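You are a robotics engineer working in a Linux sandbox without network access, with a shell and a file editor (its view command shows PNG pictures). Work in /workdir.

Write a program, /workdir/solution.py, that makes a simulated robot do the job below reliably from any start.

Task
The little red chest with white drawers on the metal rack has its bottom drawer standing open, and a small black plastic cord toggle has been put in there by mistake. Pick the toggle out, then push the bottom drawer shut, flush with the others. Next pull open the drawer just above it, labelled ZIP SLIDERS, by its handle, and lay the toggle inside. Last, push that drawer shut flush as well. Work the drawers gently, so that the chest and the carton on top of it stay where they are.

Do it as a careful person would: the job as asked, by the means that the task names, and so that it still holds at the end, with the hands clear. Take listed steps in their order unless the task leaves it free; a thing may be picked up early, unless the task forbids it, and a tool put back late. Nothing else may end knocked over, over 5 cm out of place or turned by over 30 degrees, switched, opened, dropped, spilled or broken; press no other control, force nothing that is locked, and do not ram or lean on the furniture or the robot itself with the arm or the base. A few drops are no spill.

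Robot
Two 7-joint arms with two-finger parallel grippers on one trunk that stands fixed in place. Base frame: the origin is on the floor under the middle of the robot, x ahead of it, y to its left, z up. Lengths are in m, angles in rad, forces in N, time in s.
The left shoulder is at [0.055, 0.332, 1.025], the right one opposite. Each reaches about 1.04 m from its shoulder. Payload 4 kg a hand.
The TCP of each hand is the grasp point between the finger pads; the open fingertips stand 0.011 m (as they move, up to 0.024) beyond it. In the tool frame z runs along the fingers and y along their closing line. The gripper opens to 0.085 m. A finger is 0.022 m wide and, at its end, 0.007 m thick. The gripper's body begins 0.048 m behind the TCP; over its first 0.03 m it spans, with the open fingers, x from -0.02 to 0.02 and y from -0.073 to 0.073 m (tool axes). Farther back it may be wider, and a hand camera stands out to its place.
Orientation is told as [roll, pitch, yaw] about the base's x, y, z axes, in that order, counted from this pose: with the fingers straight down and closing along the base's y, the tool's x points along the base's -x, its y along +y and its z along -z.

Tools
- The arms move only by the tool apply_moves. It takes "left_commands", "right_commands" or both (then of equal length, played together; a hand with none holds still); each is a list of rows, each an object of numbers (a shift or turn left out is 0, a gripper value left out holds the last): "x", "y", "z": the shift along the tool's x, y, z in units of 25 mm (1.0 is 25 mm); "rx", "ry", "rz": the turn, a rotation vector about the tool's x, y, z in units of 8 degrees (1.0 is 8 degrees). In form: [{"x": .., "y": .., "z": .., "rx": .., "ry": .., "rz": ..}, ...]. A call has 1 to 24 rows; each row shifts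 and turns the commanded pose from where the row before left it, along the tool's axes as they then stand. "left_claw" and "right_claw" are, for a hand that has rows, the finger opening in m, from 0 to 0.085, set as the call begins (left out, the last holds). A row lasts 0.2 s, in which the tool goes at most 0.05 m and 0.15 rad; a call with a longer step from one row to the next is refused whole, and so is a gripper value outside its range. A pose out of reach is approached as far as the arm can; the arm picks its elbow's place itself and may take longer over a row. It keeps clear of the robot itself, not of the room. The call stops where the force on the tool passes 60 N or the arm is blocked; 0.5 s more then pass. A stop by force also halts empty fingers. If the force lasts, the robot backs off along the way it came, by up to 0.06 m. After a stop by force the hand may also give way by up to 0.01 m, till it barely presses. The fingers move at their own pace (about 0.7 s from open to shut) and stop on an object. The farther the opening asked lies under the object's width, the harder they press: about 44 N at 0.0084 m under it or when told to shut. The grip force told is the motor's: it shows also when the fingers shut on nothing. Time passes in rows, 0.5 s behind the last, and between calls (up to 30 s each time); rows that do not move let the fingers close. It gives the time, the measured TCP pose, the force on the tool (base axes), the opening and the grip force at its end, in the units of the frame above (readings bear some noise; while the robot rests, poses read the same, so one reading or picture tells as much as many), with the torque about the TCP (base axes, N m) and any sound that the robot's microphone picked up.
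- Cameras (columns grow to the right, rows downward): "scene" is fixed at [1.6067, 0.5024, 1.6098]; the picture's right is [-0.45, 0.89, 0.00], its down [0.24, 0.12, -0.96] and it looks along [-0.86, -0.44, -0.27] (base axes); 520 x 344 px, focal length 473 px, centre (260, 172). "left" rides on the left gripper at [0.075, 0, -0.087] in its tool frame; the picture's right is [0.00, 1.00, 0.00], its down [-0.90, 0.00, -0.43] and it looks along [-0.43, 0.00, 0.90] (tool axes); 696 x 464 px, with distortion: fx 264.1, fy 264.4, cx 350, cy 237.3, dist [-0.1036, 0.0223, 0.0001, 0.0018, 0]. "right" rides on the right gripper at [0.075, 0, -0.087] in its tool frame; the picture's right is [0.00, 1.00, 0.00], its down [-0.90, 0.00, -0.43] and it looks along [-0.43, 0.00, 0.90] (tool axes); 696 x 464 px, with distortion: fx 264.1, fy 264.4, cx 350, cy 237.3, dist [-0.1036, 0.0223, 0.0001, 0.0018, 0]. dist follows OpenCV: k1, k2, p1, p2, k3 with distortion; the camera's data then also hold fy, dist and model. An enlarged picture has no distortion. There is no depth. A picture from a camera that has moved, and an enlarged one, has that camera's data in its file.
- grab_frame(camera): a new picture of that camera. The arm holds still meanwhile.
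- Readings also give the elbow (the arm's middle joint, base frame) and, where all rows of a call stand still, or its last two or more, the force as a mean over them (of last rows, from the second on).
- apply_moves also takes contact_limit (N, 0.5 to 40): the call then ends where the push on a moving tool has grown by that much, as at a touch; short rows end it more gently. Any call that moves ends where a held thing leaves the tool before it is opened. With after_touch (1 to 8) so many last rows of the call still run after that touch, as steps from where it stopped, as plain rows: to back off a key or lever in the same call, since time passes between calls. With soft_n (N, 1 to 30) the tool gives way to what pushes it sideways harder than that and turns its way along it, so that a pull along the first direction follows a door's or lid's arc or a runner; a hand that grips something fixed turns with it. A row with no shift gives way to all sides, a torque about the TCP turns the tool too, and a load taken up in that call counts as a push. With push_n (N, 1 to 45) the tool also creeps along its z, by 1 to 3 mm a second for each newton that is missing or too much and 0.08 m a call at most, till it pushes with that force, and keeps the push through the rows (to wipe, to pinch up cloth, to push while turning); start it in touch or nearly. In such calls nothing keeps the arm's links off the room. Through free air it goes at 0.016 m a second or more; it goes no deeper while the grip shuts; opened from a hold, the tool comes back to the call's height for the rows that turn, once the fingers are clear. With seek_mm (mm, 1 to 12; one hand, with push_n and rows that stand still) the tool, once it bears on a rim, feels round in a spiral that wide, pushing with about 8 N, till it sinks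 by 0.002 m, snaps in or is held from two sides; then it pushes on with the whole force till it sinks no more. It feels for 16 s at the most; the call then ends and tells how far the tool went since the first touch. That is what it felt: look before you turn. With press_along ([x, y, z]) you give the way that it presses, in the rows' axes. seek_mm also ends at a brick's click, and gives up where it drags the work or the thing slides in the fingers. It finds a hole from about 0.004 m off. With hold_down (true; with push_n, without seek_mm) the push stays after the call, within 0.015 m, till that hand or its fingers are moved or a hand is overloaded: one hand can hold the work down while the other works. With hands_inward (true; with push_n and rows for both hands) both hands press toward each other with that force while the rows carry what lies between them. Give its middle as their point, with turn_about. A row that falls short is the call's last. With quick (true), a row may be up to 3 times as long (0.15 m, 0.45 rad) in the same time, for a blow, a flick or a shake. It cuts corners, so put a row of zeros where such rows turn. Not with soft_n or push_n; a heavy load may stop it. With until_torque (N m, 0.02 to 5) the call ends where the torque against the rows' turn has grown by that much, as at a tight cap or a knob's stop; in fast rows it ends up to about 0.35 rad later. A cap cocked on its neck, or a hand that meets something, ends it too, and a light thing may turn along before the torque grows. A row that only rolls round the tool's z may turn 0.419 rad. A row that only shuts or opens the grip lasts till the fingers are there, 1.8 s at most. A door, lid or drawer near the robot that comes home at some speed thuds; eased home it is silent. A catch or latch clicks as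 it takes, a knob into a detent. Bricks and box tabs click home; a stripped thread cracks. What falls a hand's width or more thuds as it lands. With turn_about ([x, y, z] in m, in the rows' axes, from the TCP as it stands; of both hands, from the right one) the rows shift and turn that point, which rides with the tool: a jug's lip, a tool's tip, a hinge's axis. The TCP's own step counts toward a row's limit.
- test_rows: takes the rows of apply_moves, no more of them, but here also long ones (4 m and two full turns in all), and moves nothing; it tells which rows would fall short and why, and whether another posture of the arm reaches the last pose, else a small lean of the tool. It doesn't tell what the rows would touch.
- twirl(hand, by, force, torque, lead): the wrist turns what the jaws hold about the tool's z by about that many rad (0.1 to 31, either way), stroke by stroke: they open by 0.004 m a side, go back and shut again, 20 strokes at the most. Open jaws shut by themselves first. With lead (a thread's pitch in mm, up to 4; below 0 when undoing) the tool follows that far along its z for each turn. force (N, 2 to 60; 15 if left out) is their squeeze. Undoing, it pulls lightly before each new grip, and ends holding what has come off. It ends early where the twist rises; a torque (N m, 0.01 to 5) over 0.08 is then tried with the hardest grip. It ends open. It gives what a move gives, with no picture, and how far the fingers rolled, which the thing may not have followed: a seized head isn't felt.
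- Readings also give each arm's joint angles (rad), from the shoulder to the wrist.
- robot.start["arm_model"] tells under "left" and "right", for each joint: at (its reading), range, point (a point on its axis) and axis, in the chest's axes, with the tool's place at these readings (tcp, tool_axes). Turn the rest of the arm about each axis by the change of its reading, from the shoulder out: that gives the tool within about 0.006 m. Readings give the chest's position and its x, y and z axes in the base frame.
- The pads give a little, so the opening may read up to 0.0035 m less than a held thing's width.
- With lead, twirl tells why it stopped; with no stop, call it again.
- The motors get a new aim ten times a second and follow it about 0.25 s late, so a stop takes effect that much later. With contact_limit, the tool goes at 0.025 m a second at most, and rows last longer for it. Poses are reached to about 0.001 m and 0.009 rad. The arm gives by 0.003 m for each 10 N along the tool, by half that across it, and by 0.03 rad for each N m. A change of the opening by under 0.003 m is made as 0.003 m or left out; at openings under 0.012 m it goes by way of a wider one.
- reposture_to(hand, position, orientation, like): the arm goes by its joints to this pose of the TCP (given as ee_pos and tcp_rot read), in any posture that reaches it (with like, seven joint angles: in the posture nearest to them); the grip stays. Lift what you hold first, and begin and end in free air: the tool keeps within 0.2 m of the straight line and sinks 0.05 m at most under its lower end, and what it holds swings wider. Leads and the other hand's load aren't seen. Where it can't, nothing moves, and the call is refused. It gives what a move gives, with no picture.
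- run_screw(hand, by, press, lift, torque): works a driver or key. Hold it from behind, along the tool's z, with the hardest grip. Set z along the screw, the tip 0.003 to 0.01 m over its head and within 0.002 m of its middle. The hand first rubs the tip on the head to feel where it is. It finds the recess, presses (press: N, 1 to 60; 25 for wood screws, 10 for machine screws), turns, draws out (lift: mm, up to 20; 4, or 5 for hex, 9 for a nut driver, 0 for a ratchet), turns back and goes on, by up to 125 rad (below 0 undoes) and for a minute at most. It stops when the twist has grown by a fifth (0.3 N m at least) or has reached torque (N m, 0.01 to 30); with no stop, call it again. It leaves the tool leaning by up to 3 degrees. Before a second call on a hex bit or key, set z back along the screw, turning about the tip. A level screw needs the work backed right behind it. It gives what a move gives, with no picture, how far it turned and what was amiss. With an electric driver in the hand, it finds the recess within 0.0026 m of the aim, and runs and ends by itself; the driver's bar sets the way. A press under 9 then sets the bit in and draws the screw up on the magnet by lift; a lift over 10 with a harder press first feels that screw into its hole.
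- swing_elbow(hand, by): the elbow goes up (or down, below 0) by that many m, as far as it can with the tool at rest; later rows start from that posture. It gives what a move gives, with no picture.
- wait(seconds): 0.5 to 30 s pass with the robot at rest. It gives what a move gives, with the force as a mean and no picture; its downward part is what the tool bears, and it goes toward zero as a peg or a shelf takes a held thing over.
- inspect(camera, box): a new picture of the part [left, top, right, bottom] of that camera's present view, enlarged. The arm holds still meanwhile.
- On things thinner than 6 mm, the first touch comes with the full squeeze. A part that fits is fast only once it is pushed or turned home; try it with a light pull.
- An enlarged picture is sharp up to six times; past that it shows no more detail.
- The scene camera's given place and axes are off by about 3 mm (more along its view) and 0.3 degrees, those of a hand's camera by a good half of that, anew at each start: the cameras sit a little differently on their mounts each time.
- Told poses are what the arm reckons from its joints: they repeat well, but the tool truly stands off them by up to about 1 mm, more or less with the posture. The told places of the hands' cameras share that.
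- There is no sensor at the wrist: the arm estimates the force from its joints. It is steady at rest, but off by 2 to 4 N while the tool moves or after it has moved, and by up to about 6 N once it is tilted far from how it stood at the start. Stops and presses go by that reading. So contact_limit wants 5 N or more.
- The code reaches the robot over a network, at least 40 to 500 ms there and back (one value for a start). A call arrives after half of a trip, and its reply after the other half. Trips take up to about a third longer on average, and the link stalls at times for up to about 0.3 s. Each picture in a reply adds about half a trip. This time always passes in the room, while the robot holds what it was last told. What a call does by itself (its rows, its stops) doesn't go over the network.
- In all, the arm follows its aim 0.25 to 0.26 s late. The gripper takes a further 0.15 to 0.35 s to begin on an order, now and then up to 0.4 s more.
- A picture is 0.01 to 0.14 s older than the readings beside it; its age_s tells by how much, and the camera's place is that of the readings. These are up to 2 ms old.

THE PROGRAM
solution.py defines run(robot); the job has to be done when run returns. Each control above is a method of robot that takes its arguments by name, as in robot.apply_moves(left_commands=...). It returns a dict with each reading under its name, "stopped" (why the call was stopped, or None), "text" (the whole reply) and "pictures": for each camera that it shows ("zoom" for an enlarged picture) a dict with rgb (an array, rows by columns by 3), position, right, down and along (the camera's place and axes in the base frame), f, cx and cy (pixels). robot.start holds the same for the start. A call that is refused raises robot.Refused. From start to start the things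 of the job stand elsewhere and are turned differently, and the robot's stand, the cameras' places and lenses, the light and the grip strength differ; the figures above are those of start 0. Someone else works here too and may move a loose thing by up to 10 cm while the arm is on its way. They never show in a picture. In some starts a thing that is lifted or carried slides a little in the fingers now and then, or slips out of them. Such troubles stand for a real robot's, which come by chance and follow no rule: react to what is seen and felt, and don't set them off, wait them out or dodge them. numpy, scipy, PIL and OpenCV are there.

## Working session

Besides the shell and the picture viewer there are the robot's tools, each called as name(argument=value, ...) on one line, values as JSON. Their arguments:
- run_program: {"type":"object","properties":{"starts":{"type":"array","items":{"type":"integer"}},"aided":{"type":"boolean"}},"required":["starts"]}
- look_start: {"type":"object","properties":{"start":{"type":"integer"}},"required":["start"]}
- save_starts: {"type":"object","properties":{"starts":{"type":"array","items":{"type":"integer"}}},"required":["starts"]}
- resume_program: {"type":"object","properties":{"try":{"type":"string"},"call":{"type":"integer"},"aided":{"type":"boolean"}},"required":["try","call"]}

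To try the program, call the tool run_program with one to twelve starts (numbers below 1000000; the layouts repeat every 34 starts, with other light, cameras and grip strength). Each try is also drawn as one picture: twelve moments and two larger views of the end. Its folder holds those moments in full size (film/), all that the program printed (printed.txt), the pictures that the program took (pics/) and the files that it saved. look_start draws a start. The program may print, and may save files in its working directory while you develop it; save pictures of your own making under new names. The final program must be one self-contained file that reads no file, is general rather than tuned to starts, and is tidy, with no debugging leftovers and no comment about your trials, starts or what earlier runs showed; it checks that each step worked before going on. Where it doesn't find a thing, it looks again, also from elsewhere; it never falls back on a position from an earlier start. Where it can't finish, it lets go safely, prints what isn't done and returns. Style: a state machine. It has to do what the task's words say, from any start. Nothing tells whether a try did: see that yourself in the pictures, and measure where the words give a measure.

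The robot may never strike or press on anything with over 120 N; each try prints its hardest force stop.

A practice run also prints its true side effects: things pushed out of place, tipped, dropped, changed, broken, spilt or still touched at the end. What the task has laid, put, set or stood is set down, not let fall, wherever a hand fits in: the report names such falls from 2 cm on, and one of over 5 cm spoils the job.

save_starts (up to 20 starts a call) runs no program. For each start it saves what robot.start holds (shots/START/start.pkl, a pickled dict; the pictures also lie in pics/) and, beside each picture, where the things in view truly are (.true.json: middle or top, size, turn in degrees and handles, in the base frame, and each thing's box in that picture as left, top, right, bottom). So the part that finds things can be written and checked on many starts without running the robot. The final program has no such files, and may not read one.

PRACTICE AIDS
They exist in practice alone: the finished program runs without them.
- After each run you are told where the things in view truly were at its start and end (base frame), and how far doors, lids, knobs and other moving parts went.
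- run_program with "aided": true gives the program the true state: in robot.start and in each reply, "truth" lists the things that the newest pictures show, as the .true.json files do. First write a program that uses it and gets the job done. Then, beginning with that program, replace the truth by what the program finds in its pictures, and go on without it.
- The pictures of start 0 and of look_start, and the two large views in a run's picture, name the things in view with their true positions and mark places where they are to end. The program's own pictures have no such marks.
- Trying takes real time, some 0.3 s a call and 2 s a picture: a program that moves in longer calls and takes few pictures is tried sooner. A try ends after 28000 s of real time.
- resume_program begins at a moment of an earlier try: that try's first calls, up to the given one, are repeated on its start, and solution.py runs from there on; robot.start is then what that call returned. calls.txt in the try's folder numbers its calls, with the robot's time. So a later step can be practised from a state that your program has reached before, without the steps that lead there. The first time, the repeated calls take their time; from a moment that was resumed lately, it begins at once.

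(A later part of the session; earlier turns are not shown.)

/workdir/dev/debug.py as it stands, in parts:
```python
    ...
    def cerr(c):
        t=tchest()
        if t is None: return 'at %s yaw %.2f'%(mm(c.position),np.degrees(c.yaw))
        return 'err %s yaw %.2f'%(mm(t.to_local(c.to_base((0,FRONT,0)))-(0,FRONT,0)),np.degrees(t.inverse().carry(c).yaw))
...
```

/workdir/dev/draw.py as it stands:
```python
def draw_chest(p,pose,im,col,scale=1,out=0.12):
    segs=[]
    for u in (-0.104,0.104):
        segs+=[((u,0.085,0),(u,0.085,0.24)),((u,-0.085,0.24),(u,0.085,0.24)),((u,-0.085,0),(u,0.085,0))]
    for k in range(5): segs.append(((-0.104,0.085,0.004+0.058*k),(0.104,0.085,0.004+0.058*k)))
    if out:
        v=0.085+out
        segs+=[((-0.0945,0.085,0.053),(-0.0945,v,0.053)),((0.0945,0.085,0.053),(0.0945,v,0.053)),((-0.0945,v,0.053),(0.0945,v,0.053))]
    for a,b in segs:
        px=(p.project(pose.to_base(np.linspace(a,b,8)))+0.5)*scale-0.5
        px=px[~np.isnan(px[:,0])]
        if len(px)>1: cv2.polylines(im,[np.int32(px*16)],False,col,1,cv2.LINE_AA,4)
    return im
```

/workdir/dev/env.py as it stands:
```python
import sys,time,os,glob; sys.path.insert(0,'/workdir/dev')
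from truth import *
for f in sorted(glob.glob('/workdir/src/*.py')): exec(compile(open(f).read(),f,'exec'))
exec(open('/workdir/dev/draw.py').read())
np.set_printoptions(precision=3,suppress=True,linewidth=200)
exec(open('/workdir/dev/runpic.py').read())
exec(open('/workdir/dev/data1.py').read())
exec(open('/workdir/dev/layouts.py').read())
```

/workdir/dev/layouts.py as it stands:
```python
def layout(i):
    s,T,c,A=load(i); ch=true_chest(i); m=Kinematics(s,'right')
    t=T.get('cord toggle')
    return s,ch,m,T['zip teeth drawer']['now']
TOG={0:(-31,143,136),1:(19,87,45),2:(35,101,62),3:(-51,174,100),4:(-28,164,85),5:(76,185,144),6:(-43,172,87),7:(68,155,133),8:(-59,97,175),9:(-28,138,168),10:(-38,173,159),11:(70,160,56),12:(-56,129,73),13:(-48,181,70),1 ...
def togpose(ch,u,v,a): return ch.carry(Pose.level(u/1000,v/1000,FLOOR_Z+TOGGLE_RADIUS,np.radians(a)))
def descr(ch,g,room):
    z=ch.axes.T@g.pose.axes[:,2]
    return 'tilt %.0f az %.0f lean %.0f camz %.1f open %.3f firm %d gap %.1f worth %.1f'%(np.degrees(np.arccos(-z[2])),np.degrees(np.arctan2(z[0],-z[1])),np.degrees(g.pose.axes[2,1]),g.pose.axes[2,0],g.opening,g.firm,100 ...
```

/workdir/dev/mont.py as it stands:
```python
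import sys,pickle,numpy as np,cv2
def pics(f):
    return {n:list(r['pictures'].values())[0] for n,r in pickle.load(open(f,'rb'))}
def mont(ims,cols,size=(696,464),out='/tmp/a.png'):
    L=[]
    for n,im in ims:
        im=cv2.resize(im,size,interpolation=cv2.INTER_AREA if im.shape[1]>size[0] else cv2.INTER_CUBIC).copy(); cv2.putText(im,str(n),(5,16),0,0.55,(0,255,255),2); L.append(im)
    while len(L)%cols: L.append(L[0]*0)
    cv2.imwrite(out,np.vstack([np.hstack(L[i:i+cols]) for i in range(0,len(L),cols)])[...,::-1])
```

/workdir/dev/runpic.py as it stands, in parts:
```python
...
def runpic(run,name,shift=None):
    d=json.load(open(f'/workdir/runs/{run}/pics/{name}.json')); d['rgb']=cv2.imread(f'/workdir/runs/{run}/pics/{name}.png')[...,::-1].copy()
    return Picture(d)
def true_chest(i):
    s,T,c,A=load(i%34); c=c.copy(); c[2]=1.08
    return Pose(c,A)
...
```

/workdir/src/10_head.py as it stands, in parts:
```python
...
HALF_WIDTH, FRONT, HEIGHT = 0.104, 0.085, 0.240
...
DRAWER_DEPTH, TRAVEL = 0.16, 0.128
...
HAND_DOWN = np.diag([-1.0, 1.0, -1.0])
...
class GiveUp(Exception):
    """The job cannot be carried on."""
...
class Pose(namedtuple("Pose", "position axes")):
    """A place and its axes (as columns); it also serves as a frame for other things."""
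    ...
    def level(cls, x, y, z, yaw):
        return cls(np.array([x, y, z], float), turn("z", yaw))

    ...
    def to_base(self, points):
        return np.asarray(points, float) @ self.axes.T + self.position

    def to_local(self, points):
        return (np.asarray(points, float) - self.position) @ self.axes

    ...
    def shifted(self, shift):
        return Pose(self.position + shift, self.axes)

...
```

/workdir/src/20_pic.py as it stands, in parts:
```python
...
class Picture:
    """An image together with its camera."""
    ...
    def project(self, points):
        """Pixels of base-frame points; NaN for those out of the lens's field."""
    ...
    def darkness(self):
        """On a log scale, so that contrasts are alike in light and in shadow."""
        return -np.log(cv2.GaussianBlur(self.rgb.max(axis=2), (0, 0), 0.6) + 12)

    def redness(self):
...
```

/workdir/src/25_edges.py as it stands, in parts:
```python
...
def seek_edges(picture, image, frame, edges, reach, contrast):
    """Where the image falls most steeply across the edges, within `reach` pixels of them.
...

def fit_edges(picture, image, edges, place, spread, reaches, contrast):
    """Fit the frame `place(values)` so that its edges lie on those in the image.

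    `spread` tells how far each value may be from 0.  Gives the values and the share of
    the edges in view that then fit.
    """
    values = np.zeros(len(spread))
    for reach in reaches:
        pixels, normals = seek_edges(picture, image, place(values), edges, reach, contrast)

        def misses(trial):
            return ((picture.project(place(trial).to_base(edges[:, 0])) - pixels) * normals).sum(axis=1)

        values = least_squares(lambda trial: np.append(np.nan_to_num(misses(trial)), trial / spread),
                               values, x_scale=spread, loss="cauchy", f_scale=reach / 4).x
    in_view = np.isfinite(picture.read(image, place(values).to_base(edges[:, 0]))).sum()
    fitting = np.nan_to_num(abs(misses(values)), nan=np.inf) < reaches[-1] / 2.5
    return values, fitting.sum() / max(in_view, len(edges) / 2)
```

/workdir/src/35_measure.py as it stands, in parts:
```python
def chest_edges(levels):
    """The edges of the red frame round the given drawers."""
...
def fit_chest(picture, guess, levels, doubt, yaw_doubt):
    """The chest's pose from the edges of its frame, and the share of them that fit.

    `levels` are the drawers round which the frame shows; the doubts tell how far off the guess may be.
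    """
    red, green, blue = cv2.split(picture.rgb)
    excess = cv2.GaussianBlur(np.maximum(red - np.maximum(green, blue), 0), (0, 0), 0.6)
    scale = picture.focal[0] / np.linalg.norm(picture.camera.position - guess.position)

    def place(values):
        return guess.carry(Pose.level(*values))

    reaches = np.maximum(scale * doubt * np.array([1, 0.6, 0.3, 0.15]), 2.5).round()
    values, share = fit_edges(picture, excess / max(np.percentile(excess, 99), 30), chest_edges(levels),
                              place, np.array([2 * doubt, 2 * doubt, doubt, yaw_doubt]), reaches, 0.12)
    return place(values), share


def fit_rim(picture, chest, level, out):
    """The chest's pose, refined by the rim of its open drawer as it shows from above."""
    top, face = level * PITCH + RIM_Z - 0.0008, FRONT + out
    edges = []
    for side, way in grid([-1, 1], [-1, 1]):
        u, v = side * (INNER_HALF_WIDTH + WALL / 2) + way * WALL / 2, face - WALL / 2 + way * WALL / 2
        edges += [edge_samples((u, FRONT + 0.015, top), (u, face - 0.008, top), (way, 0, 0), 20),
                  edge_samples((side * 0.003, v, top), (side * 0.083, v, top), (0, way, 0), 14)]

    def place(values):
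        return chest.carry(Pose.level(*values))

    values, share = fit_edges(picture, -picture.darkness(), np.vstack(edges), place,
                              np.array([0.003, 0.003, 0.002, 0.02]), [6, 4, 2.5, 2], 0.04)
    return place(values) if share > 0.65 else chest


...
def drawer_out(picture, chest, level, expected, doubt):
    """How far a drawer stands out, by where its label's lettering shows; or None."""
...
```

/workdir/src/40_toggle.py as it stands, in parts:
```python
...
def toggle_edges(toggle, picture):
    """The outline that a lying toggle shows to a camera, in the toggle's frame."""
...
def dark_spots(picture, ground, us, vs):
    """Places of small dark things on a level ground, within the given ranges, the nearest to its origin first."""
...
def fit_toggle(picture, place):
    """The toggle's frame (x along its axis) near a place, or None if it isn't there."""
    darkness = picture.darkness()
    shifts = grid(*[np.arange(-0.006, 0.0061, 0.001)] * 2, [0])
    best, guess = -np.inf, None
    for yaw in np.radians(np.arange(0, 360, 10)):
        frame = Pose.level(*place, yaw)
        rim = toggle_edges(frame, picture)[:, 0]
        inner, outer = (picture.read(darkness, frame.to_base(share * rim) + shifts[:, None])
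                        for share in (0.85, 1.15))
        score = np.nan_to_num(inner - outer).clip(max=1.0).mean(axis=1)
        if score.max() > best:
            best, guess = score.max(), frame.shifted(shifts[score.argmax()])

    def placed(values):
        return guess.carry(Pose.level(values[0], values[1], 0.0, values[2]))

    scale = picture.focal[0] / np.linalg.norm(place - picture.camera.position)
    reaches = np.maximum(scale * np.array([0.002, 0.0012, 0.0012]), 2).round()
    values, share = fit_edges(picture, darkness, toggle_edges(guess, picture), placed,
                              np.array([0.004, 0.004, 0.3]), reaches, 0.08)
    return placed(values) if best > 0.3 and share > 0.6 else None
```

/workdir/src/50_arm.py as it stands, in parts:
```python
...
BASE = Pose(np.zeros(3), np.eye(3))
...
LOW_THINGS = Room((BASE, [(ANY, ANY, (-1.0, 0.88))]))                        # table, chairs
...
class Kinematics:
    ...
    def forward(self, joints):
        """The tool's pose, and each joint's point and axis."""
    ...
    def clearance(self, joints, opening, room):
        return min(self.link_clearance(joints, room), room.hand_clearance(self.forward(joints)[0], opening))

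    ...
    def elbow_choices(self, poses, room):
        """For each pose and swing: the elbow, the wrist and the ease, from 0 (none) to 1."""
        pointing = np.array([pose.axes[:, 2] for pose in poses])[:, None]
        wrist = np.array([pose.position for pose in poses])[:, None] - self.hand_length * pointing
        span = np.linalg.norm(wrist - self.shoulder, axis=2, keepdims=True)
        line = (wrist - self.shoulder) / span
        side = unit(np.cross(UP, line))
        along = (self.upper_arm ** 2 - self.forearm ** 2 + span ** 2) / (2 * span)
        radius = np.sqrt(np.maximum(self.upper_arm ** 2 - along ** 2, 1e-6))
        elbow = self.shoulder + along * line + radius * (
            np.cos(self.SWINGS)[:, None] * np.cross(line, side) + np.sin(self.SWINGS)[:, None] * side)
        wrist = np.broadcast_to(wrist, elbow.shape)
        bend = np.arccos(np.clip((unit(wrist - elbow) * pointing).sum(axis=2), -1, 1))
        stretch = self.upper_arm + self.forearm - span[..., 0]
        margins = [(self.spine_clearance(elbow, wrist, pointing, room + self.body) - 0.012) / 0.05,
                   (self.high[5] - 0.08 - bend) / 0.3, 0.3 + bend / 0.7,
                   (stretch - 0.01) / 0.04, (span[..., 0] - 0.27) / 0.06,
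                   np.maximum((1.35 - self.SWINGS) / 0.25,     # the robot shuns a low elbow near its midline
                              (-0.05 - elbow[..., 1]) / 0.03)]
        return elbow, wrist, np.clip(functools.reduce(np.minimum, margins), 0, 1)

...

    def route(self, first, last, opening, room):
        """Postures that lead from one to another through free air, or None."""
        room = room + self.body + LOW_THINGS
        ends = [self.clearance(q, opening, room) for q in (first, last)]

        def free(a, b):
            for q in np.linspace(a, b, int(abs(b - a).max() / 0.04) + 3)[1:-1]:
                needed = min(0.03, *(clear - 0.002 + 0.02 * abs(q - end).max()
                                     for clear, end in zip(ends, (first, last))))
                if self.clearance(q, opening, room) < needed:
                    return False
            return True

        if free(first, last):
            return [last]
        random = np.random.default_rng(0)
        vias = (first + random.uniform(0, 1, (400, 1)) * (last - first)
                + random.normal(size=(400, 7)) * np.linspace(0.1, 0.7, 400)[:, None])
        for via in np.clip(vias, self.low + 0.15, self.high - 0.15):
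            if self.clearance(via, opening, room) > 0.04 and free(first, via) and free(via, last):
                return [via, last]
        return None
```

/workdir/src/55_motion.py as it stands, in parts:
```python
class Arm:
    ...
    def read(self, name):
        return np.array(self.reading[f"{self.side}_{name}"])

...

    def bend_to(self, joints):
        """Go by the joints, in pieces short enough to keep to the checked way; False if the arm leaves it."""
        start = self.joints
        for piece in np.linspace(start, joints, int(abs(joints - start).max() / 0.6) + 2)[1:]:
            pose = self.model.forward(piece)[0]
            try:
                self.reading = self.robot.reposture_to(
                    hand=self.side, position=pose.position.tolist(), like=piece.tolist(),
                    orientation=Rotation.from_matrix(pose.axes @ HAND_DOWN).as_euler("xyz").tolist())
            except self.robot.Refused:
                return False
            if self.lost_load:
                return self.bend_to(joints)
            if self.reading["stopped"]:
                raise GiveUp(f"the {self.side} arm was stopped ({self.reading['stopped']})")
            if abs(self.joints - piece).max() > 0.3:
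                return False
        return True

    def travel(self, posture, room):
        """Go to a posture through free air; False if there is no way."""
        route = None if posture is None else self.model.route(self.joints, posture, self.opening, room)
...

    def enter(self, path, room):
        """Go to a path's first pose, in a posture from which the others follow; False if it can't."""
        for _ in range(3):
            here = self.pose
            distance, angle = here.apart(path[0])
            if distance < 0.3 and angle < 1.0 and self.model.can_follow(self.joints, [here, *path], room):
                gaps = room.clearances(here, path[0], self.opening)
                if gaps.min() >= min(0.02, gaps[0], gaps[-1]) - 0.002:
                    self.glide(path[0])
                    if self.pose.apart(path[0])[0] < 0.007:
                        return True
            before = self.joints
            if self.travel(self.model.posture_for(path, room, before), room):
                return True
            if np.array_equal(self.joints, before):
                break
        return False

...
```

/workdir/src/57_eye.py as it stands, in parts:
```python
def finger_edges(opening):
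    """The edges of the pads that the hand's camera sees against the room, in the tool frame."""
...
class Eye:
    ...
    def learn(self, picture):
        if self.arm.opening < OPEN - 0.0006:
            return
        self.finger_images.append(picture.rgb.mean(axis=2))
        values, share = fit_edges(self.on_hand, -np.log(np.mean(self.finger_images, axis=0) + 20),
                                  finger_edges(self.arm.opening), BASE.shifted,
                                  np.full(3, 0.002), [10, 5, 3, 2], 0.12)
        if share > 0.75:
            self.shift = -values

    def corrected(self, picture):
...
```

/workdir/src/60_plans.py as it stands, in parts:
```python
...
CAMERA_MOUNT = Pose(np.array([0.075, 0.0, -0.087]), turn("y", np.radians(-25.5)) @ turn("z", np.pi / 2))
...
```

```bash
cd /workdir; cat dev/runpic.py dev/data1.py dev/truth.py; python - <<'E'
import glob,cv2,numpy as np
r=[]
for f in glob.glob('/workdir/shots/*/pics/000_right.png')+glob.glob('/workdir/runs/02[04]*/pics/000_right.png')+glob.glob('/workdir/runs/013*/pics/000_right.png'):
    im=cv2.imread(f); r.append((int(np.median(im[420:460,320:380])),round(float((im.min(axis=2)>245).mean()),2),f.split('/')[3]))
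r.sort(); print(r[:8]); print(r[-16:]); print(len(r))
E
```

```text
import json,cv2,numpy as np
def runpic(run,name,shift=None):
    d=json.load(open(f'/workdir/runs/{run}/pics/{name}.json')); d['rgb']=cv2.imread(f'/workdir/runs/{run}/pics/{name}.png')[...,::-1].copy()
    return Picture(d)
def true_chest(i):
    s,T,c,A=load(i%34); c=c.copy(); c[2]=1.08
    return Pose(c,A)
def show_edges(p,pose,edges,image,reach=4,scale=2,contrast=0.12):
    im=cv2.resize(p.rgb.astype(np.uint8),None,fx=scale,fy=scale,interpolation=cv2.INTER_CUBIC)
    px=p.project(pose.to_base(edges[:,0])); f,n=seek_edges(p,image,pose,edges,reach,contrast)
    for a,b in zip(px,f):
        if np.isfinite(a[0]): cv2.circle(im,tuple(np.int32(((a+.5)*scale-.5)*16)),16,(0,255,0),-1,cv2.LINE_AA,4)
        if np.isfinite(b[0]): cv2.circle(im,tuple(np.int32(((b+.5)*scale-.5)*16)),16,(0,255,255),-1,cv2.LINE_AA,4)
    return im
def excess(p):
    r,g,b=cv2.split(p.rgb); e=cv2.GaussianBlur(np.maximum(r-np.maximum(g,b),0),(0,0),0.6); return e/max(np.percentile(e,99),30)
import copy
def data1(run):
    log,T=pickle.load(open(f'/workdir/runs/{run}/data.pkl','rb'))
    out=[]
    for tag,n,d,hp,op,q in log:
        d=dict(d); d['rgb']=cv2.imdecode(d['rgb'],1); p=Picture(d); p.hand=Pose(*hp); p.opening=op; p.tag=tag; p.kind=n; out.append(p)
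    return out,T
RUNS1=sorted(os.path.basename(f) for f in glob.glob('/workdir/runs/013_*'))
def calibrated(r):
    P,T=data1(r); G=[p for p in P if p.kind=='grab_frame']
    mount=P[0].hand.inverse().carry(P[0].camera)
    q=copy.copy(P[0]); q.camera=mount
    v,sh=fit_edges(q,-np.log(np.mean([g.rgb.mean(2) for g in G],0)+20),finger_edges(0.0852),BASE.shifted,np.full(3,0.002),[10,5,3,2],0.12)
    for p in P: p.camera=p.camera.shifted(p.hand.axes@-v)
    return P,T,true_chest(int(r.split('start')[1]))
def cerr(t,c): return np.array([*(1000*t.to_local(c.position)),np.degrees(t.inverse().carry(c).yaw)])
import pickle,numpy as np,json
def load(i):
    s=pickle.load(open(f'/workdir/shots/{i}/start.pkl','rb'))
    T={}
    for c in ['scene','right','left']:
        for t in json.load(open(f'/workdir/shots/{i}/pics/000_{c}.true.json'))['things']:
            n=t['name']
            if n=='cut bundle': n+=str(t['centre'][2])
            T.setdefault(n,t)
    d=T['zip teeth drawer']; ax=np.array(d['axis'],float); ax/=np.linalg.norm(ax)
    c=np.array(d['centre'])-ax*(d['now']+0.006); c[2]=0
    U=np.array([ax[1],-ax[0],0])
    return s,T,c,np.c_[U,ax,[0,0,1]]
[(10, 0.0, '19'), (11, 0.0, '73'), (14, 0.0, '024_start43'), (14, 0.0, '18'), (14, 0.0, '60'), (14, 0.0, '9'), (15, 0.0, '013_start104'), (15, 0.0, '020_start21')]
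[(30, 0.0, '47'), (31, 0.0, '22'), (33, 0.0, '020_start8'), (33, 0.0, '024_start8'), (33, 0.0, '8'), (35, 0.0, '024_start44'), (35, 0.0, '44'), (35, 0.04, '33'), (37, 0.0, '013_start117'), (37, 0.0, '6'), (38, 0.0, '3'), (43, 0.0, '020_start28'), (43, 0.0, '024_start28'), (43, 0.0, '28'), (90, 0.32, '024_start40'), (90, 0.32, '40')]
84
```

save_starts(starts=[1000,1001,1002,1003,1004,1005,1006,1007,1008,1009,1010,1011,1012,1013,1014,1015,1016,1017,1018,1019])

```text
shots/1000: start.pkl, pics/000_scene.true.json, pics/000_right.true.json, pics/000_left.true.json
shots/1001: start.pkl, pics/000_scene.true.json, pics/000_right.true.json, pics/000_left.true.json
shots/1002: start.pkl, pics/000_scene.true.json, pics/000_right.true.json, pics/000_left.true.json
shots/1003: start.pkl, pics/000_scene.true.json, pics/000_right.true.json, pics/000_left.true.json
shots/1004: start.pkl, pics/000_scene.true.json, pics/000_right.true.json, pics/000_left.true.json
shots/1005: start.pkl, pics/000_scene.true.json, pics/000_right.true.json, pics/000_left.true.json
shots/1006: start.pkl, pics/000_scene.true.json, pics/000_right.true.json, pics/000_left.true.json
shots/1007: start.pkl, pics/000_scene.true.json, pics/000_right.true.json, pics/000_left.true.json
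shots/1008: start.pkl, pics/000_scene.true.json, pics/000_right.true.json, pics/000_left.true.json
shots/1009: start.pkl, pics/000_scene.true.json, pics/000_right.true.json, pics/000_left.true.json
shots/1010: start.pkl, pics/000_scene.true.json, pics/000_right.true.json, pics/000_left.true.json
shots/1011: start.pkl, pics/000_scene.true.json, pics/000_right.true.json, pics/000_left.true.json
shots/1012: start.pkl, pics/000_scene.true.json, pics/000_right.true.json, pics/000_left.true.json
shots/1013: start.pkl, pics/000_scene.true.json, pics/000_right.true.json, pics/000_left.true.json
shots/1014: start.pkl, pics/000_scene.true.json, pics/000_right.true.json, pics/000_left.true.json
shots/1015: start.pkl, pics/000_scene.true.json, pics/000_right.true.json, pics/000_left.true.json
shots/1016: start.pkl, pics/000_scene.true.json, pics/000_right.true.json, pics/000_left.true.json
shots/1017: start.pkl, pics/000_scene.true.json, pics/000_right.true.json, pics/000_left.true.json
shots/1018: start.pkl, pics/000_scene.true.json, pics/000_right.true.json, pics/000_left.true.json
shots/1019: start.pkl, pics/000_scene.true.json, pics/000_right.true.json, pics/000_left.true.json
```

```bash
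cd /workdir; python - <<'E'
def sub(f,a,b):
    s=open(f).read(); assert s.count(a)==1,(f,a,s.count(a)); open(f,'w').write(s.replace(a,b))
sub('src/50_arm.py',"0.3 + bend / 0.7,","(bend - 0.25) / 0.35,")
sub('src/50_arm.py','''    def route(self, first, last, opening, room):
        """Postures that lead from one to another through free air, or None."""
        room = room + self.body + LOW_THINGS
        ends = [self.clearance(q, opening, room) for q in (first, last)]

        def free(a, b):
            for q in np.linspace(a, b, int(abs(b - a).max() / 0.04) + 3)[1:-1]:
                needed = min(0.03, *(clear - 0.002 + 0.02 * abs(q - end).max()
                                     for clear, end in zip(ends, (first, last))))
                if self.clearance(q, opening, room) < needed:
                    return False
            return True

        if free(first, last):
            return [last]
        random = np.random.default_rng(0)
        vias = (first + random.uniform(0, 1, (400, 1)) * (last - first)
                + random.normal(size=(400, 7)) * np.linspace(0.1, 0.7, 400)[:, None])
        for via in np.clip(vias, self.low + 0.15, self.high - 0.15):
            if self.clearance(via, opening, room) > 0.04 and free(first, via) and free(via, last):
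                return [via, last]
        return None
''','''    @staticmethod
    def stations(*corners):
        """Postures at short steps along a line of them; none in between has a straight wrist."""
        steps = np.vstack([corners[0]] + [np.linspace(a, b, int(abs(b - a).max() / 0.6) + 2)[1:]
                                          for a, b in zip(corners, corners[1:])])
        steps[1:-1, 5] = np.copysign(np.maximum(abs(steps[1:-1, 5]), 0.38), steps[1:-1, 5])
        return steps

    def route(self, first, last, opening, room):
        """Postures that lead from one to another through free air, or None."""
        room = room + self.body + LOW_THINGS
        ends = [self.clearance(q, opening, room) for q in (first, last)]

        def free(joints):
            needed = [clear - 0.002 + 0.02 * abs(joints - end).max() for clear, end in zip(ends, (first, last))]
            return self.clearance(joints, opening, room) > min(0.03, *needed)

        random = np.random.default_rng(0)
        vias = (first + random.uniform(0, 1, (400, 1)) * (last - first)
                + random.normal(size=(400, 7)) * np.linspace(0.1, 0.7, 400)[:, None])
        for via in [[], *np.clip(vias, self.low + 0.15, self.high - 0.15)[:, None]]:
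            steps = self.stations(first, *via, last)
            if all(map(free, steps)) and all(free(joints) for a, b in zip(steps, steps[1:])
                                             for joints in np.linspace(a, b, int(abs(b - a).max() / 0.04) + 2)):
                return steps[1:]
        return None
''')
s=open('src/55_motion.py').read()
a=s.index('    def bend_to('); b=s.index('    def enter(')
s=s[:a]+'''    def bend_to(self, joints):
        """Go by the joints to a nearby posture; False if the arm doesn't take it."""
        pose = self.model.forward(joints)[0]
        try:
            self.reading = self.robot.reposture_to(
                hand=self.side, position=pose.position.tolist(), like=joints.tolist(),
                orientation=Rotation.from_matrix(pose.axes @ HAND_DOWN).as_euler("xyz").tolist())
        except self.robot.Refused:
            return False
        if self.lost_load:
            return self.bend_to(joints)
        if self.reading["stopped"]:
            raise GiveUp(f"the {self.side} arm was stopped ({self.reading['stopped']})")
        return abs(self.joints - joints).max() < 0.3

    def travel(self, posture, room):
        """Go to a posture through free air; False if there is no way or the arm leaves it."""
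        route = None if posture is None else self.model.route(self.joints, posture, self.opening, room)
        return route is not None and all(map(self.bend_to, route))

'''+s[b:]
open('src/55_motion.py','w').write(s)
E
grep -n "swing(" src/*.py
```

```text
src/55_motion.py:120:    def swing(self, angle):
src/70_job.py:156:                self.idle.swing(angle)
src/70_job.py:171:        self.hand.swing(0.55)
```

save_starts(starts=[1020,1021,1022,1023,1024,1025,1026,1027,1028,1029,1030,1031,1032,1033,1034,1035,1036,1037,1038,1039])

```text
shots/1020: start.pkl, pics/000_scene.true.json, pics/000_right.true.json, pics/000_left.true.json
shots/1021: start.pkl, pics/000_scene.true.json, pics/000_right.true.json, pics/000_left.true.json
shots/1022: start.pkl, pics/000_scene.true.json, pics/000_right.true.json, pics/000_left.true.json
shots/1023: start.pkl, pics/000_scene.true.json, pics/000_right.true.json, pics/000_left.true.json
shots/1024: start.pkl, pics/000_scene.true.json, pics/000_right.true.json, pics/000_left.true.json
shots/1025: start.pkl, pics/000_scene.true.json, pics/000_right.true.json, pics/000_left.true.json
shots/1026: start.pkl, pics/000_scene.true.json, pics/000_right.true.json, pics/000_left.true.json
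shots/1027: start.pkl, pics/000_scene.true.json, pics/000_right.true.json, pics/000_left.true.json
shots/1028: start.pkl, pics/000_scene.true.json, pics/000_right.true.json, pics/000_left.true.json
shots/1029: start.pkl, pics/000_scene.true.json, pics/000_right.true.json, pics/000_left.true.json
shots/1030: start.pkl, pics/000_scene.true.json, pics/000_right.true.json, pics/000_left.true.json
shots/1031: start.pkl, pics/000_scene.true.json, pics/000_right.true.json, pics/000_left.true.json
shots/1032: start.pkl, pics/000_scene.true.json, pics/000_right.true.json, pics/000_left.true.json
shots/1033: start.pkl, pics/000_scene.true.json, pics/000_right.true.json, pics/000_left.true.json
shots/1034: start.pkl, pics/000_scene.true.json, pics/000_right.true.json, pics/000_left.true.json
shots/1035: start.pkl, pics/000_scene.true.json, pics/000_right.true.json, pics/000_left.true.json
shots/1036: start.pkl, pics/000_scene.true.json, pics/000_right.true.json, pics/000_left.true.json
shots/1037: start.pkl, pics/000_scene.true.json, pics/000_right.true.json, pics/000_left.true.json
shots/1038: start.pkl, pics/000_scene.true.json, pics/000_right.true.json, pics/000_left.true.json
shots/1039: start.pkl, pics/000_scene.true.json, pics/000_right.true.json, pics/000_left.true.json
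```

save_starts(starts=[1040,1041,1042,1043,1044,1045,1046,1047,1048,1049,1050,1051,1052,1053,1054,1055,1056,1057,1058,1059])

```text
shots/1040: start.pkl, pics/000_scene.true.json, pics/000_right.true.json, pics/000_left.true.json
shots/1041: start.pkl, pics/000_scene.true.json, pics/000_right.true.json, pics/000_left.true.json
shots/1042: start.pkl, pics/000_scene.true.json, pics/000_right.true.json, pics/000_left.true.json
shots/1043: start.pkl, pics/000_scene.true.json, pics/000_right.true.json, pics/000_left.true.json
shots/1044: start.pkl, pics/000_scene.true.json, pics/000_right.true.json, pics/000_left.true.json
shots/1045: start.pkl, pics/000_scene.true.json, pics/000_right.true.json, pics/000_left.true.json
shots/1046: start.pkl, pics/000_scene.true.json, pics/000_right.true.json, pics/000_left.true.json
shots/1047: start.pkl, pics/000_scene.true.json, pics/000_right.true.json, pics/000_left.true.json
shots/1048: start.pkl, pics/000_scene.true.json, pics/000_right.true.json, pics/000_left.true.json
shots/1049: start.pkl, pics/000_scene.true.json, pics/000_right.true.json, pics/000_left.true.json
shots/1050: start.pkl, pics/000_scene.true.json, pics/000_right.true.json, pics/000_left.true.json
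shots/1051: start.pkl, pics/000_scene.true.json, pics/000_right.true.json, pics/000_left.true.json
shots/1052: start.pkl, pics/000_scene.true.json, pics/000_right.true.json, pics/000_left.true.json
shots/1053: start.pkl, pics/000_scene.true.json, pics/000_right.true.json, pics/000_left.true.json
shots/1054: start.pkl, pics/000_scene.true.json, pics/000_right.true.json, pics/000_left.true.json
shots/1055: start.pkl, pics/000_scene.true.json, pics/000_right.true.json, pics/000_left.true.json
shots/1056: start.pkl, pics/000_scene.true.json, pics/000_right.true.json, pics/000_left.true.json
shots/1057: start.pkl, pics/000_scene.true.json, pics/000_right.true.json, pics/000_left.true.json
shots/1058: start.pkl, pics/000_scene.true.json, pics/000_right.true.json, pics/000_left.true.json
shots/1059: start.pkl, pics/000_scene.true.json, pics/000_right.true.json, pics/000_left.true.json
```

```bash
cd /workdir; cat > /tmp/ex.py <<'E'
import glob,cv2,numpy as np,sys
sys.path.insert(0,'/workdir/dev')
from mont import mont
r=[]
for f in glob.glob('/workdir/shots/*/pics/000_right.png'):
    im=cv2.imread(f); g=im.astype(np.float32).mean(2); p=g[425:460,310:390]
    noise=(p-cv2.GaussianBlur(p,(0,0),2)).std()
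    gs=cv2.GaussianBlur(g,(0,0),0.7); a=np.hypot(*np.gradient(gs)); b=np.hypot(*np.gradient(cv2.GaussianBlur(g,(0,0),2.5)))
    sharp=np.percentile(a[260:],99)/np.percentile(b[260:],99)
    m=im.reshape(-1,3).mean(0)
    r.append((f.split('/')[3],np.median(p),(im.min(axis=2)>245).mean(),noise,sharp,g.mean(),m[2]/m[0]))
for k,n in ((1,'finger'),(2,'clip'),(3,'noise'),(4,'sharp'),(5,'mean'),(6,'r/b')):
    s=sorted(r,key=lambda x:x[k]); print(n,'low',[(x[0],round(float(x[k]),2)) for x in s[:4]],'med %.2f'%s[len(s)//2][k],'high',[(x[0],round(float(x[k]),2)) for x in s[-6:]])
print(len(r))
E
python /tmp/ex.py
```

```text
finger low [('1039', 9.67), ('19', 10.67), ('73', 11.0), ('1003', 12.0)] med 23.00 high [('3', 38.33), ('1044', 38.33), ('1018', 40.0), ('1038', 42.0), ('28', 42.67), ('40', 90.67)]
clip low [('1039', 0.0), ('1009', 0.0), ('1040', 0.0), ('1046', 0.0)] med 0.00 high [('3', 0.0), ('1019', 0.0), ('22', 0.0), ('1025', 0.01), ('33', 0.04), ('40', 0.32)]
noise low [('19', 0.54), ('2', 0.55), ('18', 0.56), ('13', 0.57)] med 1.18 high [('5', 2.18), ('1020', 3.38), ('1', 4.79), ('0', 5.02), ('59', 5.51), ('50', 11.01)]
sharp low [('1012', 1.77), ('1039', 1.77), ('1003', 1.78), ('30', 1.8)] med 2.08 high [('44', 2.37), ('62', 2.38), ('10', 2.39), ('17', 2.39), ('15', 2.41), ('51', 2.42)]
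mean low [('1039', 65.57), ('1001', 68.27), ('18', 69.06), ('1049', 70.3)] med 86.33 high [('1038', 106.8), ('1018', 107.06), ('28', 107.92), ('1025', 112.46), ('33', 123.87), ('40', 180.98)]
r/b low [('1022', 1.07), ('24', 1.09), ('40', 1.11), ('79', 1.16)] med 1.32 high [('1005', 1.52), ('1059', 1.55), ('1025', 1.56), ('5', 1.57), ('1037', 1.59), ('1044', 1.76)]
114
```

```bash
cd /workdir; cat > dev/data2.py <<'E'
import re
def runinfo(run):
    """pictures of a run in order, corrected by the logged eye shift"""
    log=open(f'/workdir/runs/{run}/log.txt').read(); m=re.findall(r'eye \[(.*?)\]',log)
    sh=np.array([float(x) for x in m[0].split(',')])/1000
    P=[]
    for f in sorted(glob.glob(f'/workdir/runs/{run}/pics/*.png'))[3:]:
        p=runpic(run,os.path.basename(f)[:-4]); p.name=os.path.basename(f)[:-4]
        if 'right' in p.name: hand=p.camera.axes@CAMERA_MOUNT.axes.T
        p.camera=p.camera.shifted(hand@sh); P.append(p)
    return P,true_chest(int(run.split('start')[1]))
RUNS2=[os.path.basename(f) for f in sorted(glob.glob('/workdir/runs/02[04]_*'))]
E
echo "exec(open('/workdir/dev/data2.py').read())" >> dev/env.py
cat > /tmp/t11.py <<'E'
exec(open('/workdir/dev/env.py').read())
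def fit_edges2(picture, image, edges, place, spread, reaches, contrast, sb):
    spread=np.append(spread,sb)
    values = np.zeros(len(spread))
    for reach in reaches:
        pixels, normals = seek_edges(picture, image, place(values[:-1]), edges, reach, contrast)
        def misses(trial):
            return ((picture.project(place(trial[:-1]).to_base(edges[:, 0])) - pixels) * normals).sum(axis=1)+trial[-1]
        values = least_squares(lambda trial: np.append(np.nan_to_num(misses(trial)), trial / spread),
                               values, x_scale=spread, loss="cauchy", f_scale=reach / 4).x
    in_view = np.isfinite(picture.read(image, place(values[:-1]).to_base(edges[:, 0]))).sum()
    fitting = np.nan_to_num(abs(misses(values)), nan=np.inf) < reaches[-1] / 2.5
    B.append(values[-1])
    return values[:-1], fitting.sum() / max(in_view, len(edges) / 2)
E={}
for run in RUNS2:
    P,t=runinfo(run); p=P[2]; line=run[4:]
    for sb in (1e-6,1.0):
        B=[]
        fit_edges=lambda *a:fit_edges2(*a,sb)
        c,_=fit_chest(p,t.shifted(np.array([0.002,0.002,0])),range(1,4),0.012,0.2)
        c=Pose(c.to_base((0,FRONT,0))-FRONT*t.axes[:,1],t.axes)
        c,sh=fit_chest(p,c,range(1,4),0.002,0.0001)
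        e=cerr(t,c)[:3]; E.setdefault(sb,[]).append(e); line+=' | %s sh %.2f b %.2f'%(e.round(1),sh,B[-1])
    print(line)
for k,v in E.items(): print(k,np.mean(v,0),np.std(v,0))
E
python /tmp/t11.py
```

```text
start1 | [ 0.4  0.  -1.3] sh 0.97 b -0.00 | [ 0.4 -0.1 -1.3] sh 0.97 b -0.04
start21 | [-0.3 -0.6 -1.2] sh 0.93 b -0.00 | [-0.  -2.  -1.5] sh 0.92 b -0.29
start28 | [-0.5 -0.   0.2] sh 0.89 b -0.00 | [-0.4 -0.9  0.2] sh 0.93 b -0.26
start31 | [-0.9 -0.2 -1.3] sh 0.92 b -0.00 | [-0.6 -1.7 -1.4] sh 0.97 b -0.39
start32 | [-0.   0.1 -1. ] sh 0.98 b -0.00 | [ 0.1 -0.7 -1. ] sh 0.98 b -0.21
start8 | [-0.6 -0.1  0.6] sh 0.98 b -0.00 | [-0.5 -0.4  0.6] sh 0.97 b -0.07
start28 | [-0.4  0.2  0.4] sh 0.91 b -0.00 | [-0.3 -0.3  0.4] sh 0.96 b -0.16
start36 | [-0.1 -0.  -0.1] sh 0.97 b -0.00 | [-0.  -0.6 -0.2] sh 0.98 b -0.16
start37 | [-1.  -0.1 -0.3] sh 0.93 b -0.00 | [-0.9 -1.  -0.2] sh 0.98 b -0.23
start40 | [ 0.4 -4.3 -1.3] sh 0.71 b 0.00 | [-0.5  0.8  0.2] sh 0.95 b 1.06
start41 | [-1.3 -0.9  1.1] sh 0.98 b 0.00 | [-1.3 -0.9  1.1] sh 0.96 b 0.01
start43 | [-1.9 -0.3  0.9] sh 0.97 b -0.00 | [-1.9 -0.6  0.9] sh 0.98 b -0.07
start44 | [ 1.1  0.3 -0.7] sh 0.88 b -0.00 | [ 1.5 -1.8 -1. ] sh 0.97 b -0.50
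start45 | [ 0.7 -0.5  0.5] sh 0.98 b -0.00 | [ 0.8 -0.9  0.5] sh 0.98 b -0.10
start46 | [ 1.   0.2 -0.1] sh 0.98 b 0.00 | [ 1.   0.2 -0.1] sh 0.99 b 0.00
start47 | [-0.   1.2 -0.2] sh 0.98 b -0.00 | [ 0.3 -0.2 -0.3] sh 0.99 b -0.35
start48 | [-0.3 -1.3 -3.6] sh 0.94 b 0.00 | [-0.4 -1.1 -3.6] sh 0.95 b 0.06
start8 | [-0.6 -0.3  0.7] sh 0.99 b -0.00 | [-0.4 -0.9  0.6] sh 0.98 b -0.13
1e-06 [-0.249 -0.379 -0.391] [0.765 1.082 1.104]
1.0 [-0.169 -0.717 -0.338] [0.782 0.665 1.105]
```

```bash
cd /workdir; python - <<'E'
def sub(f,a,b):
    s=open(f).read(); assert s.count(a)==1,(f,a,s.count(a)); open(f,'w').write(s.replace(a,b))
sub('src/25_edges.py','''def fit_edges(picture, image, edges, place, spread, reaches, contrast):
    """Fit the frame `place(values)` so that its edges lie on those in the image.

    `spread` tells how far each value may be from 0.  Gives the values and the share of
    the edges in view that then fit.
    """
    values = np.zeros(len(spread))
    for reach in reaches:
        pixels, normals = seek_edges(picture, image, place(values), edges, reach, contrast)

        def misses(trial):
            return ((picture.project(place(trial).to_base(edges[:, 0])) - pixels) * normals).sum(axis=1)

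        values = least_squares(lambda trial: np.append(np.nan_to_num(misses(trial)), trial / spread),
                               values, x_scale=spread, loss="cauchy", f_scale=reach / 4).x
    in_view = np.isfinite(picture.read(image, place(values).to_base(edges[:, 0]))).sum()
    fitting = np.nan_to_num(abs(misses(values)), nan=np.inf) < reaches[-1] / 2.5
    return values, fitting.sum() / max(in_view, len(edges) / 2)
''','''def fit_edges(picture, image, edges, place, spread, reaches, contrast, glare=1.0):
    """Fit the frame `place(values)` so that its edges lie on those in the image.

    `spread` tells how far each value may be from 0, and `glare` by how many pixels all the
    edges may seem to be pushed in or out.  Gives the frame and the share of the edges in view that fit.
    """
    spread = np.append(spread, glare)
    values = np.zeros(len(spread))
    for reach in reaches:
        pixels, normals = seek_edges(picture, image, place(values[:-1]), edges, reach, contrast)

        def misses(trial):
            expected = picture.project(place(trial[:-1]).to_base(edges[:, 0]))
            return ((expected - pixels) * normals).sum(axis=1) + trial[-1]

        values = least_squares(lambda trial: np.append(np.nan_to_num(misses(trial)), trial / spread),
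                               values, x_scale=spread, loss="cauchy", f_scale=reach / 4).x
    frame = place(values[:-1])
    in_view = np.isfinite(picture.read(image, frame.to_base(edges[:, 0]))).sum()
    fitting = np.nan_to_num(abs(misses(values)), nan=np.inf) < reaches[-1] / 2.5
    return frame, fitting.sum() / max(in_view, len(edges) / 2)
''')
sub('src/35_measure.py','''    values, share = fit_edges(picture, excess / max(np.percentile(excess, 99), 30), chest_edges(levels),
                              place, np.array([2 * doubt, 2 * doubt, doubt, yaw_doubt]), reaches, 0.12)
    return place(values), share
''','''    return fit_edges(picture, excess / max(np.percentile(excess, 99), 30), chest_edges(levels),
                     place, [2 * doubt, 2 * doubt, doubt, yaw_doubt], reaches, 0.12)
''')
sub('src/35_measure.py','''    values, share = fit_edges(picture, -picture.darkness(), np.vstack(edges), place,
                              np.array([0.003, 0.003, 0.002, 0.02]), [6, 4, 2.5, 2], 0.04)
    return place(values) if share > 0.65 else chest
''','''    fitted, share = fit_edges(picture, -picture.darkness(), np.vstack(edges), place,
                              [0.003, 0.003, 0.002, 0.02], [6, 4, 2.5, 2], 0.04)
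    return fitted if share > 0.65 else chest
''')
sub('src/40_toggle.py','''    values, share = fit_edges(picture, darkness, toggle_edges(guess, picture), placed,
                              np.array([0.004, 0.004, 0.3]), reaches, 0.08)
    return placed(values) if best > 0.3 and share > 0.6 else None
''','''    toggle, share = fit_edges(picture, darkness, toggle_edges(guess, picture), placed,
                              [0.004, 0.004, 0.3], reaches, 0.08)
    return toggle if best > 0.3 and share > 0.6 else None
''')
sub('src/57_eye.py','''        values, share = fit_edges(self.on_hand, -np.log(np.mean(self.finger_images, axis=0) + 20),
                                  finger_edges(self.arm.opening), BASE.shifted,
                                  np.full(3, 0.002), [10, 5, 3, 2], 0.12)
        if share > 0.75:
            self.shift = -values
''','''        fingers, share = fit_edges(self.on_hand, -np.log(np.mean(self.finger_images, axis=0) + 20),
                                   finger_edges(self.arm.opening), BASE.shifted,
                                   [0.002] * 3, [10, 5, 3, 2], 0.12, glare=0.01)
        if share > 0.75:
            self.shift = -fingers.position
''')
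sub('src/20_pic.py','''        """On a log scale, so that contrasts are alike in light and in shadow."""
        return -np.log(cv2.GaussianBlur(self.rgb.max(axis=2), (0, 0), 0.6) + 12)
''','''        """On a log scale, so that contrasts are alike in light and in shadow; burnt-out white counts extra."""
        burnt = np.clip(cv2.GaussianBlur(self.rgb.mean(axis=2), (0, 0), 0.8), 215, 250) - 215
        return -np.log(cv2.GaussianBlur(self.rgb.max(axis=2), (0, 0), 0.6) + 8 * burnt + 12)
''')
E
cat > /tmp/t12.py <<'E'
exec(open('/workdir/dev/env.py').read())
new=Picture.darkness
old=lambda self:-np.log(cv2.GaussianBlur(self.rgb.max(axis=2), (0, 0), 0.6) + 12)
fe=fit_edges
def fit_edges(*a,**k):
    global SH
    r=fe(*a,**k); SH=r[1]; return r
for run in RUNS2:
    P,t=runinfo(run); line=run[4:].ljust(8)
    c,_=fit_chest(P[2],t.shifted(np.array([0.002,0.002,0])),range(1,4),0.012,0.2)
    c=Pose(c.to_base((0,FRONT,0))-FRONT*t.axes[:,1],t.axes); c,sh=fit_chest(P[2],c,range(1,4),0.002,0.0001)
    for d in (old,new):
        Picture.darkness=d
        o=drawer_out(P[3],c,0,TRAVEL,0.015)
        r=fit_rim(P[4],c,0,o or 0.12)
        line+=' | out %s rim %.2f %s'%(o and round(1000*o,1),SH,cerr(t,r).round(1))
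    print(line)
P,t=runinfo('024_start40'); p=[q for q in P if q.name=='091_right'][0]
ray=p.camera.axes@np.array([(352-p.centre[0])/p.focal[0],(136-p.centre[1])/p.focal[1],1]); x=p.camera.position+ray*(0.762-p.camera.position[2])/ray[2]
g=Pose.level(x[0],x[1],0.756,0)
for d in (old,new):
    Picture.darkness=d
    S=dark_spots(p,g,(-0.2,0.2),(-0.2,0.2)); print([(1000*g.to_local(s)[:2]).round() for s in S[:3]],fit_toggle(p,S[0]),SH)
E
python /tmp/t12.py
```

```text
start1   | out 118.1 rim 0.94 [ 0.1  2.3 -0.4 -0.1] | out 118.1 rim 0.93 [-0.1  2.2 -0.3 -0.2]
start21  | out 119.1 rim 0.96 [-0.7  0.6 -1.1 -0.2] | out 119.1 rim 0.96 [-0.7  0.6 -1.1 -0.2]
start28  | out 119.1 rim 0.93 [-1.2  0.9  0.5 -0.3] | out 119.1 rim 0.94 [-1.5  0.9  0.7 -0.4]
start31  | out 119.3 rim 0.96 [-1.   1.3 -0.8 -0.2] | out 119.3 rim 0.96 [-1.   1.3 -0.8 -0.2]
start32  | out 119.0 rim 0.98 [ 0.1  1.2 -0.4 -0.2] | out 119.0 rim 0.98 [ 0.3  1.3 -0.3 -0.2]
start8   | out 119.1 rim 0.94 [-1.2  0.1 -0.7 -0.3] | out 119.1 rim 0.93 [-1.2  0.1 -0.7 -0.3]
start28  | out 118.7 rim 0.95 [-1.   1.2  0.6 -0.3] | out 118.7 rim 0.91 [-0.7  1.3  0.7 -0.2]
start36  | out 119.5 rim 0.95 [ 0.   1.3 -0.8 -0.2] | out 119.5 rim 0.96 [-0.   1.3 -0.8 -0.2]
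start37  | out 119.7 rim 0.95 [-0.5  1.   0.  -0.2] | out 119.7 rim 0.95 [-0.5  1.   0.  -0.2]
start40  | out 118.2 rim 0.32 [-0.5  0.8  0.2 -0. ] | out 118.2 rim 0.27 [-0.5  0.8  0.2 -0. ]
start41  | out 119.1 rim 0.94 [-2.2  0.  -0.4 -0.4] | out 119.1 rim 0.95 [-2.3 -0.  -0.4 -0.4]
start43  | out 119.4 rim 0.85 [-1.2  0.7 -0.6 -0.3] | out 119.4 rim 0.85 [-1.2  0.7 -0.6 -0.3]
start44  | out 120.1 rim 0.95 [ 0.9  0.5 -0.6  0.1] | out 120.1 rim 0.95 [ 1.   0.6 -0.4  0.1]
start45  | out 119.3 rim 0.95 [-0.6 -0.6 -0.5 -0.1] | out 119.3 rim 0.96 [-0.7 -0.6 -0.3 -0.2]
start46  | out 119.0 rim 0.93 [ 1.5  1.5 -0.1 -0.1] | out 119.0 rim 0.93 [ 1.5  1.5 -0.1 -0.1]
start47  | out 119.8 rim 0.93 [-0.   0.4  0.6 -0. ] | out 119.8 rim 0.92 [-0.1  0.4  0.6 -0.1]
start48  | out 118.2 rim 0.95 [-0.4  2.9 -2.8 -0.2] | out 118.2 rim 0.95 [-0.4  2.9 -2.8 -0.2]
start8   | out 119.3 rim 0.93 [-1.6 -0.1 -1.1 -0.3] | out 119.3 rim 0.93 [-1.6 -0.1 -1.1 -0.3]
[array([-149.,   21.]), array([-165.,  -94.]), array([   3., -200.])] None 0.43333333333333335
[array([1., 2.]), array([  50., -139.]), array([-149.,   21.])] Pose(position=array([0.491, 0.297, 0.762]), axes=array([[-0.767,  0.642,  0.   ],
       [-0.642, -0.767,  0.   ],
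       [ 0.   ,  0.   ,  1.   ]])) 1.0
```

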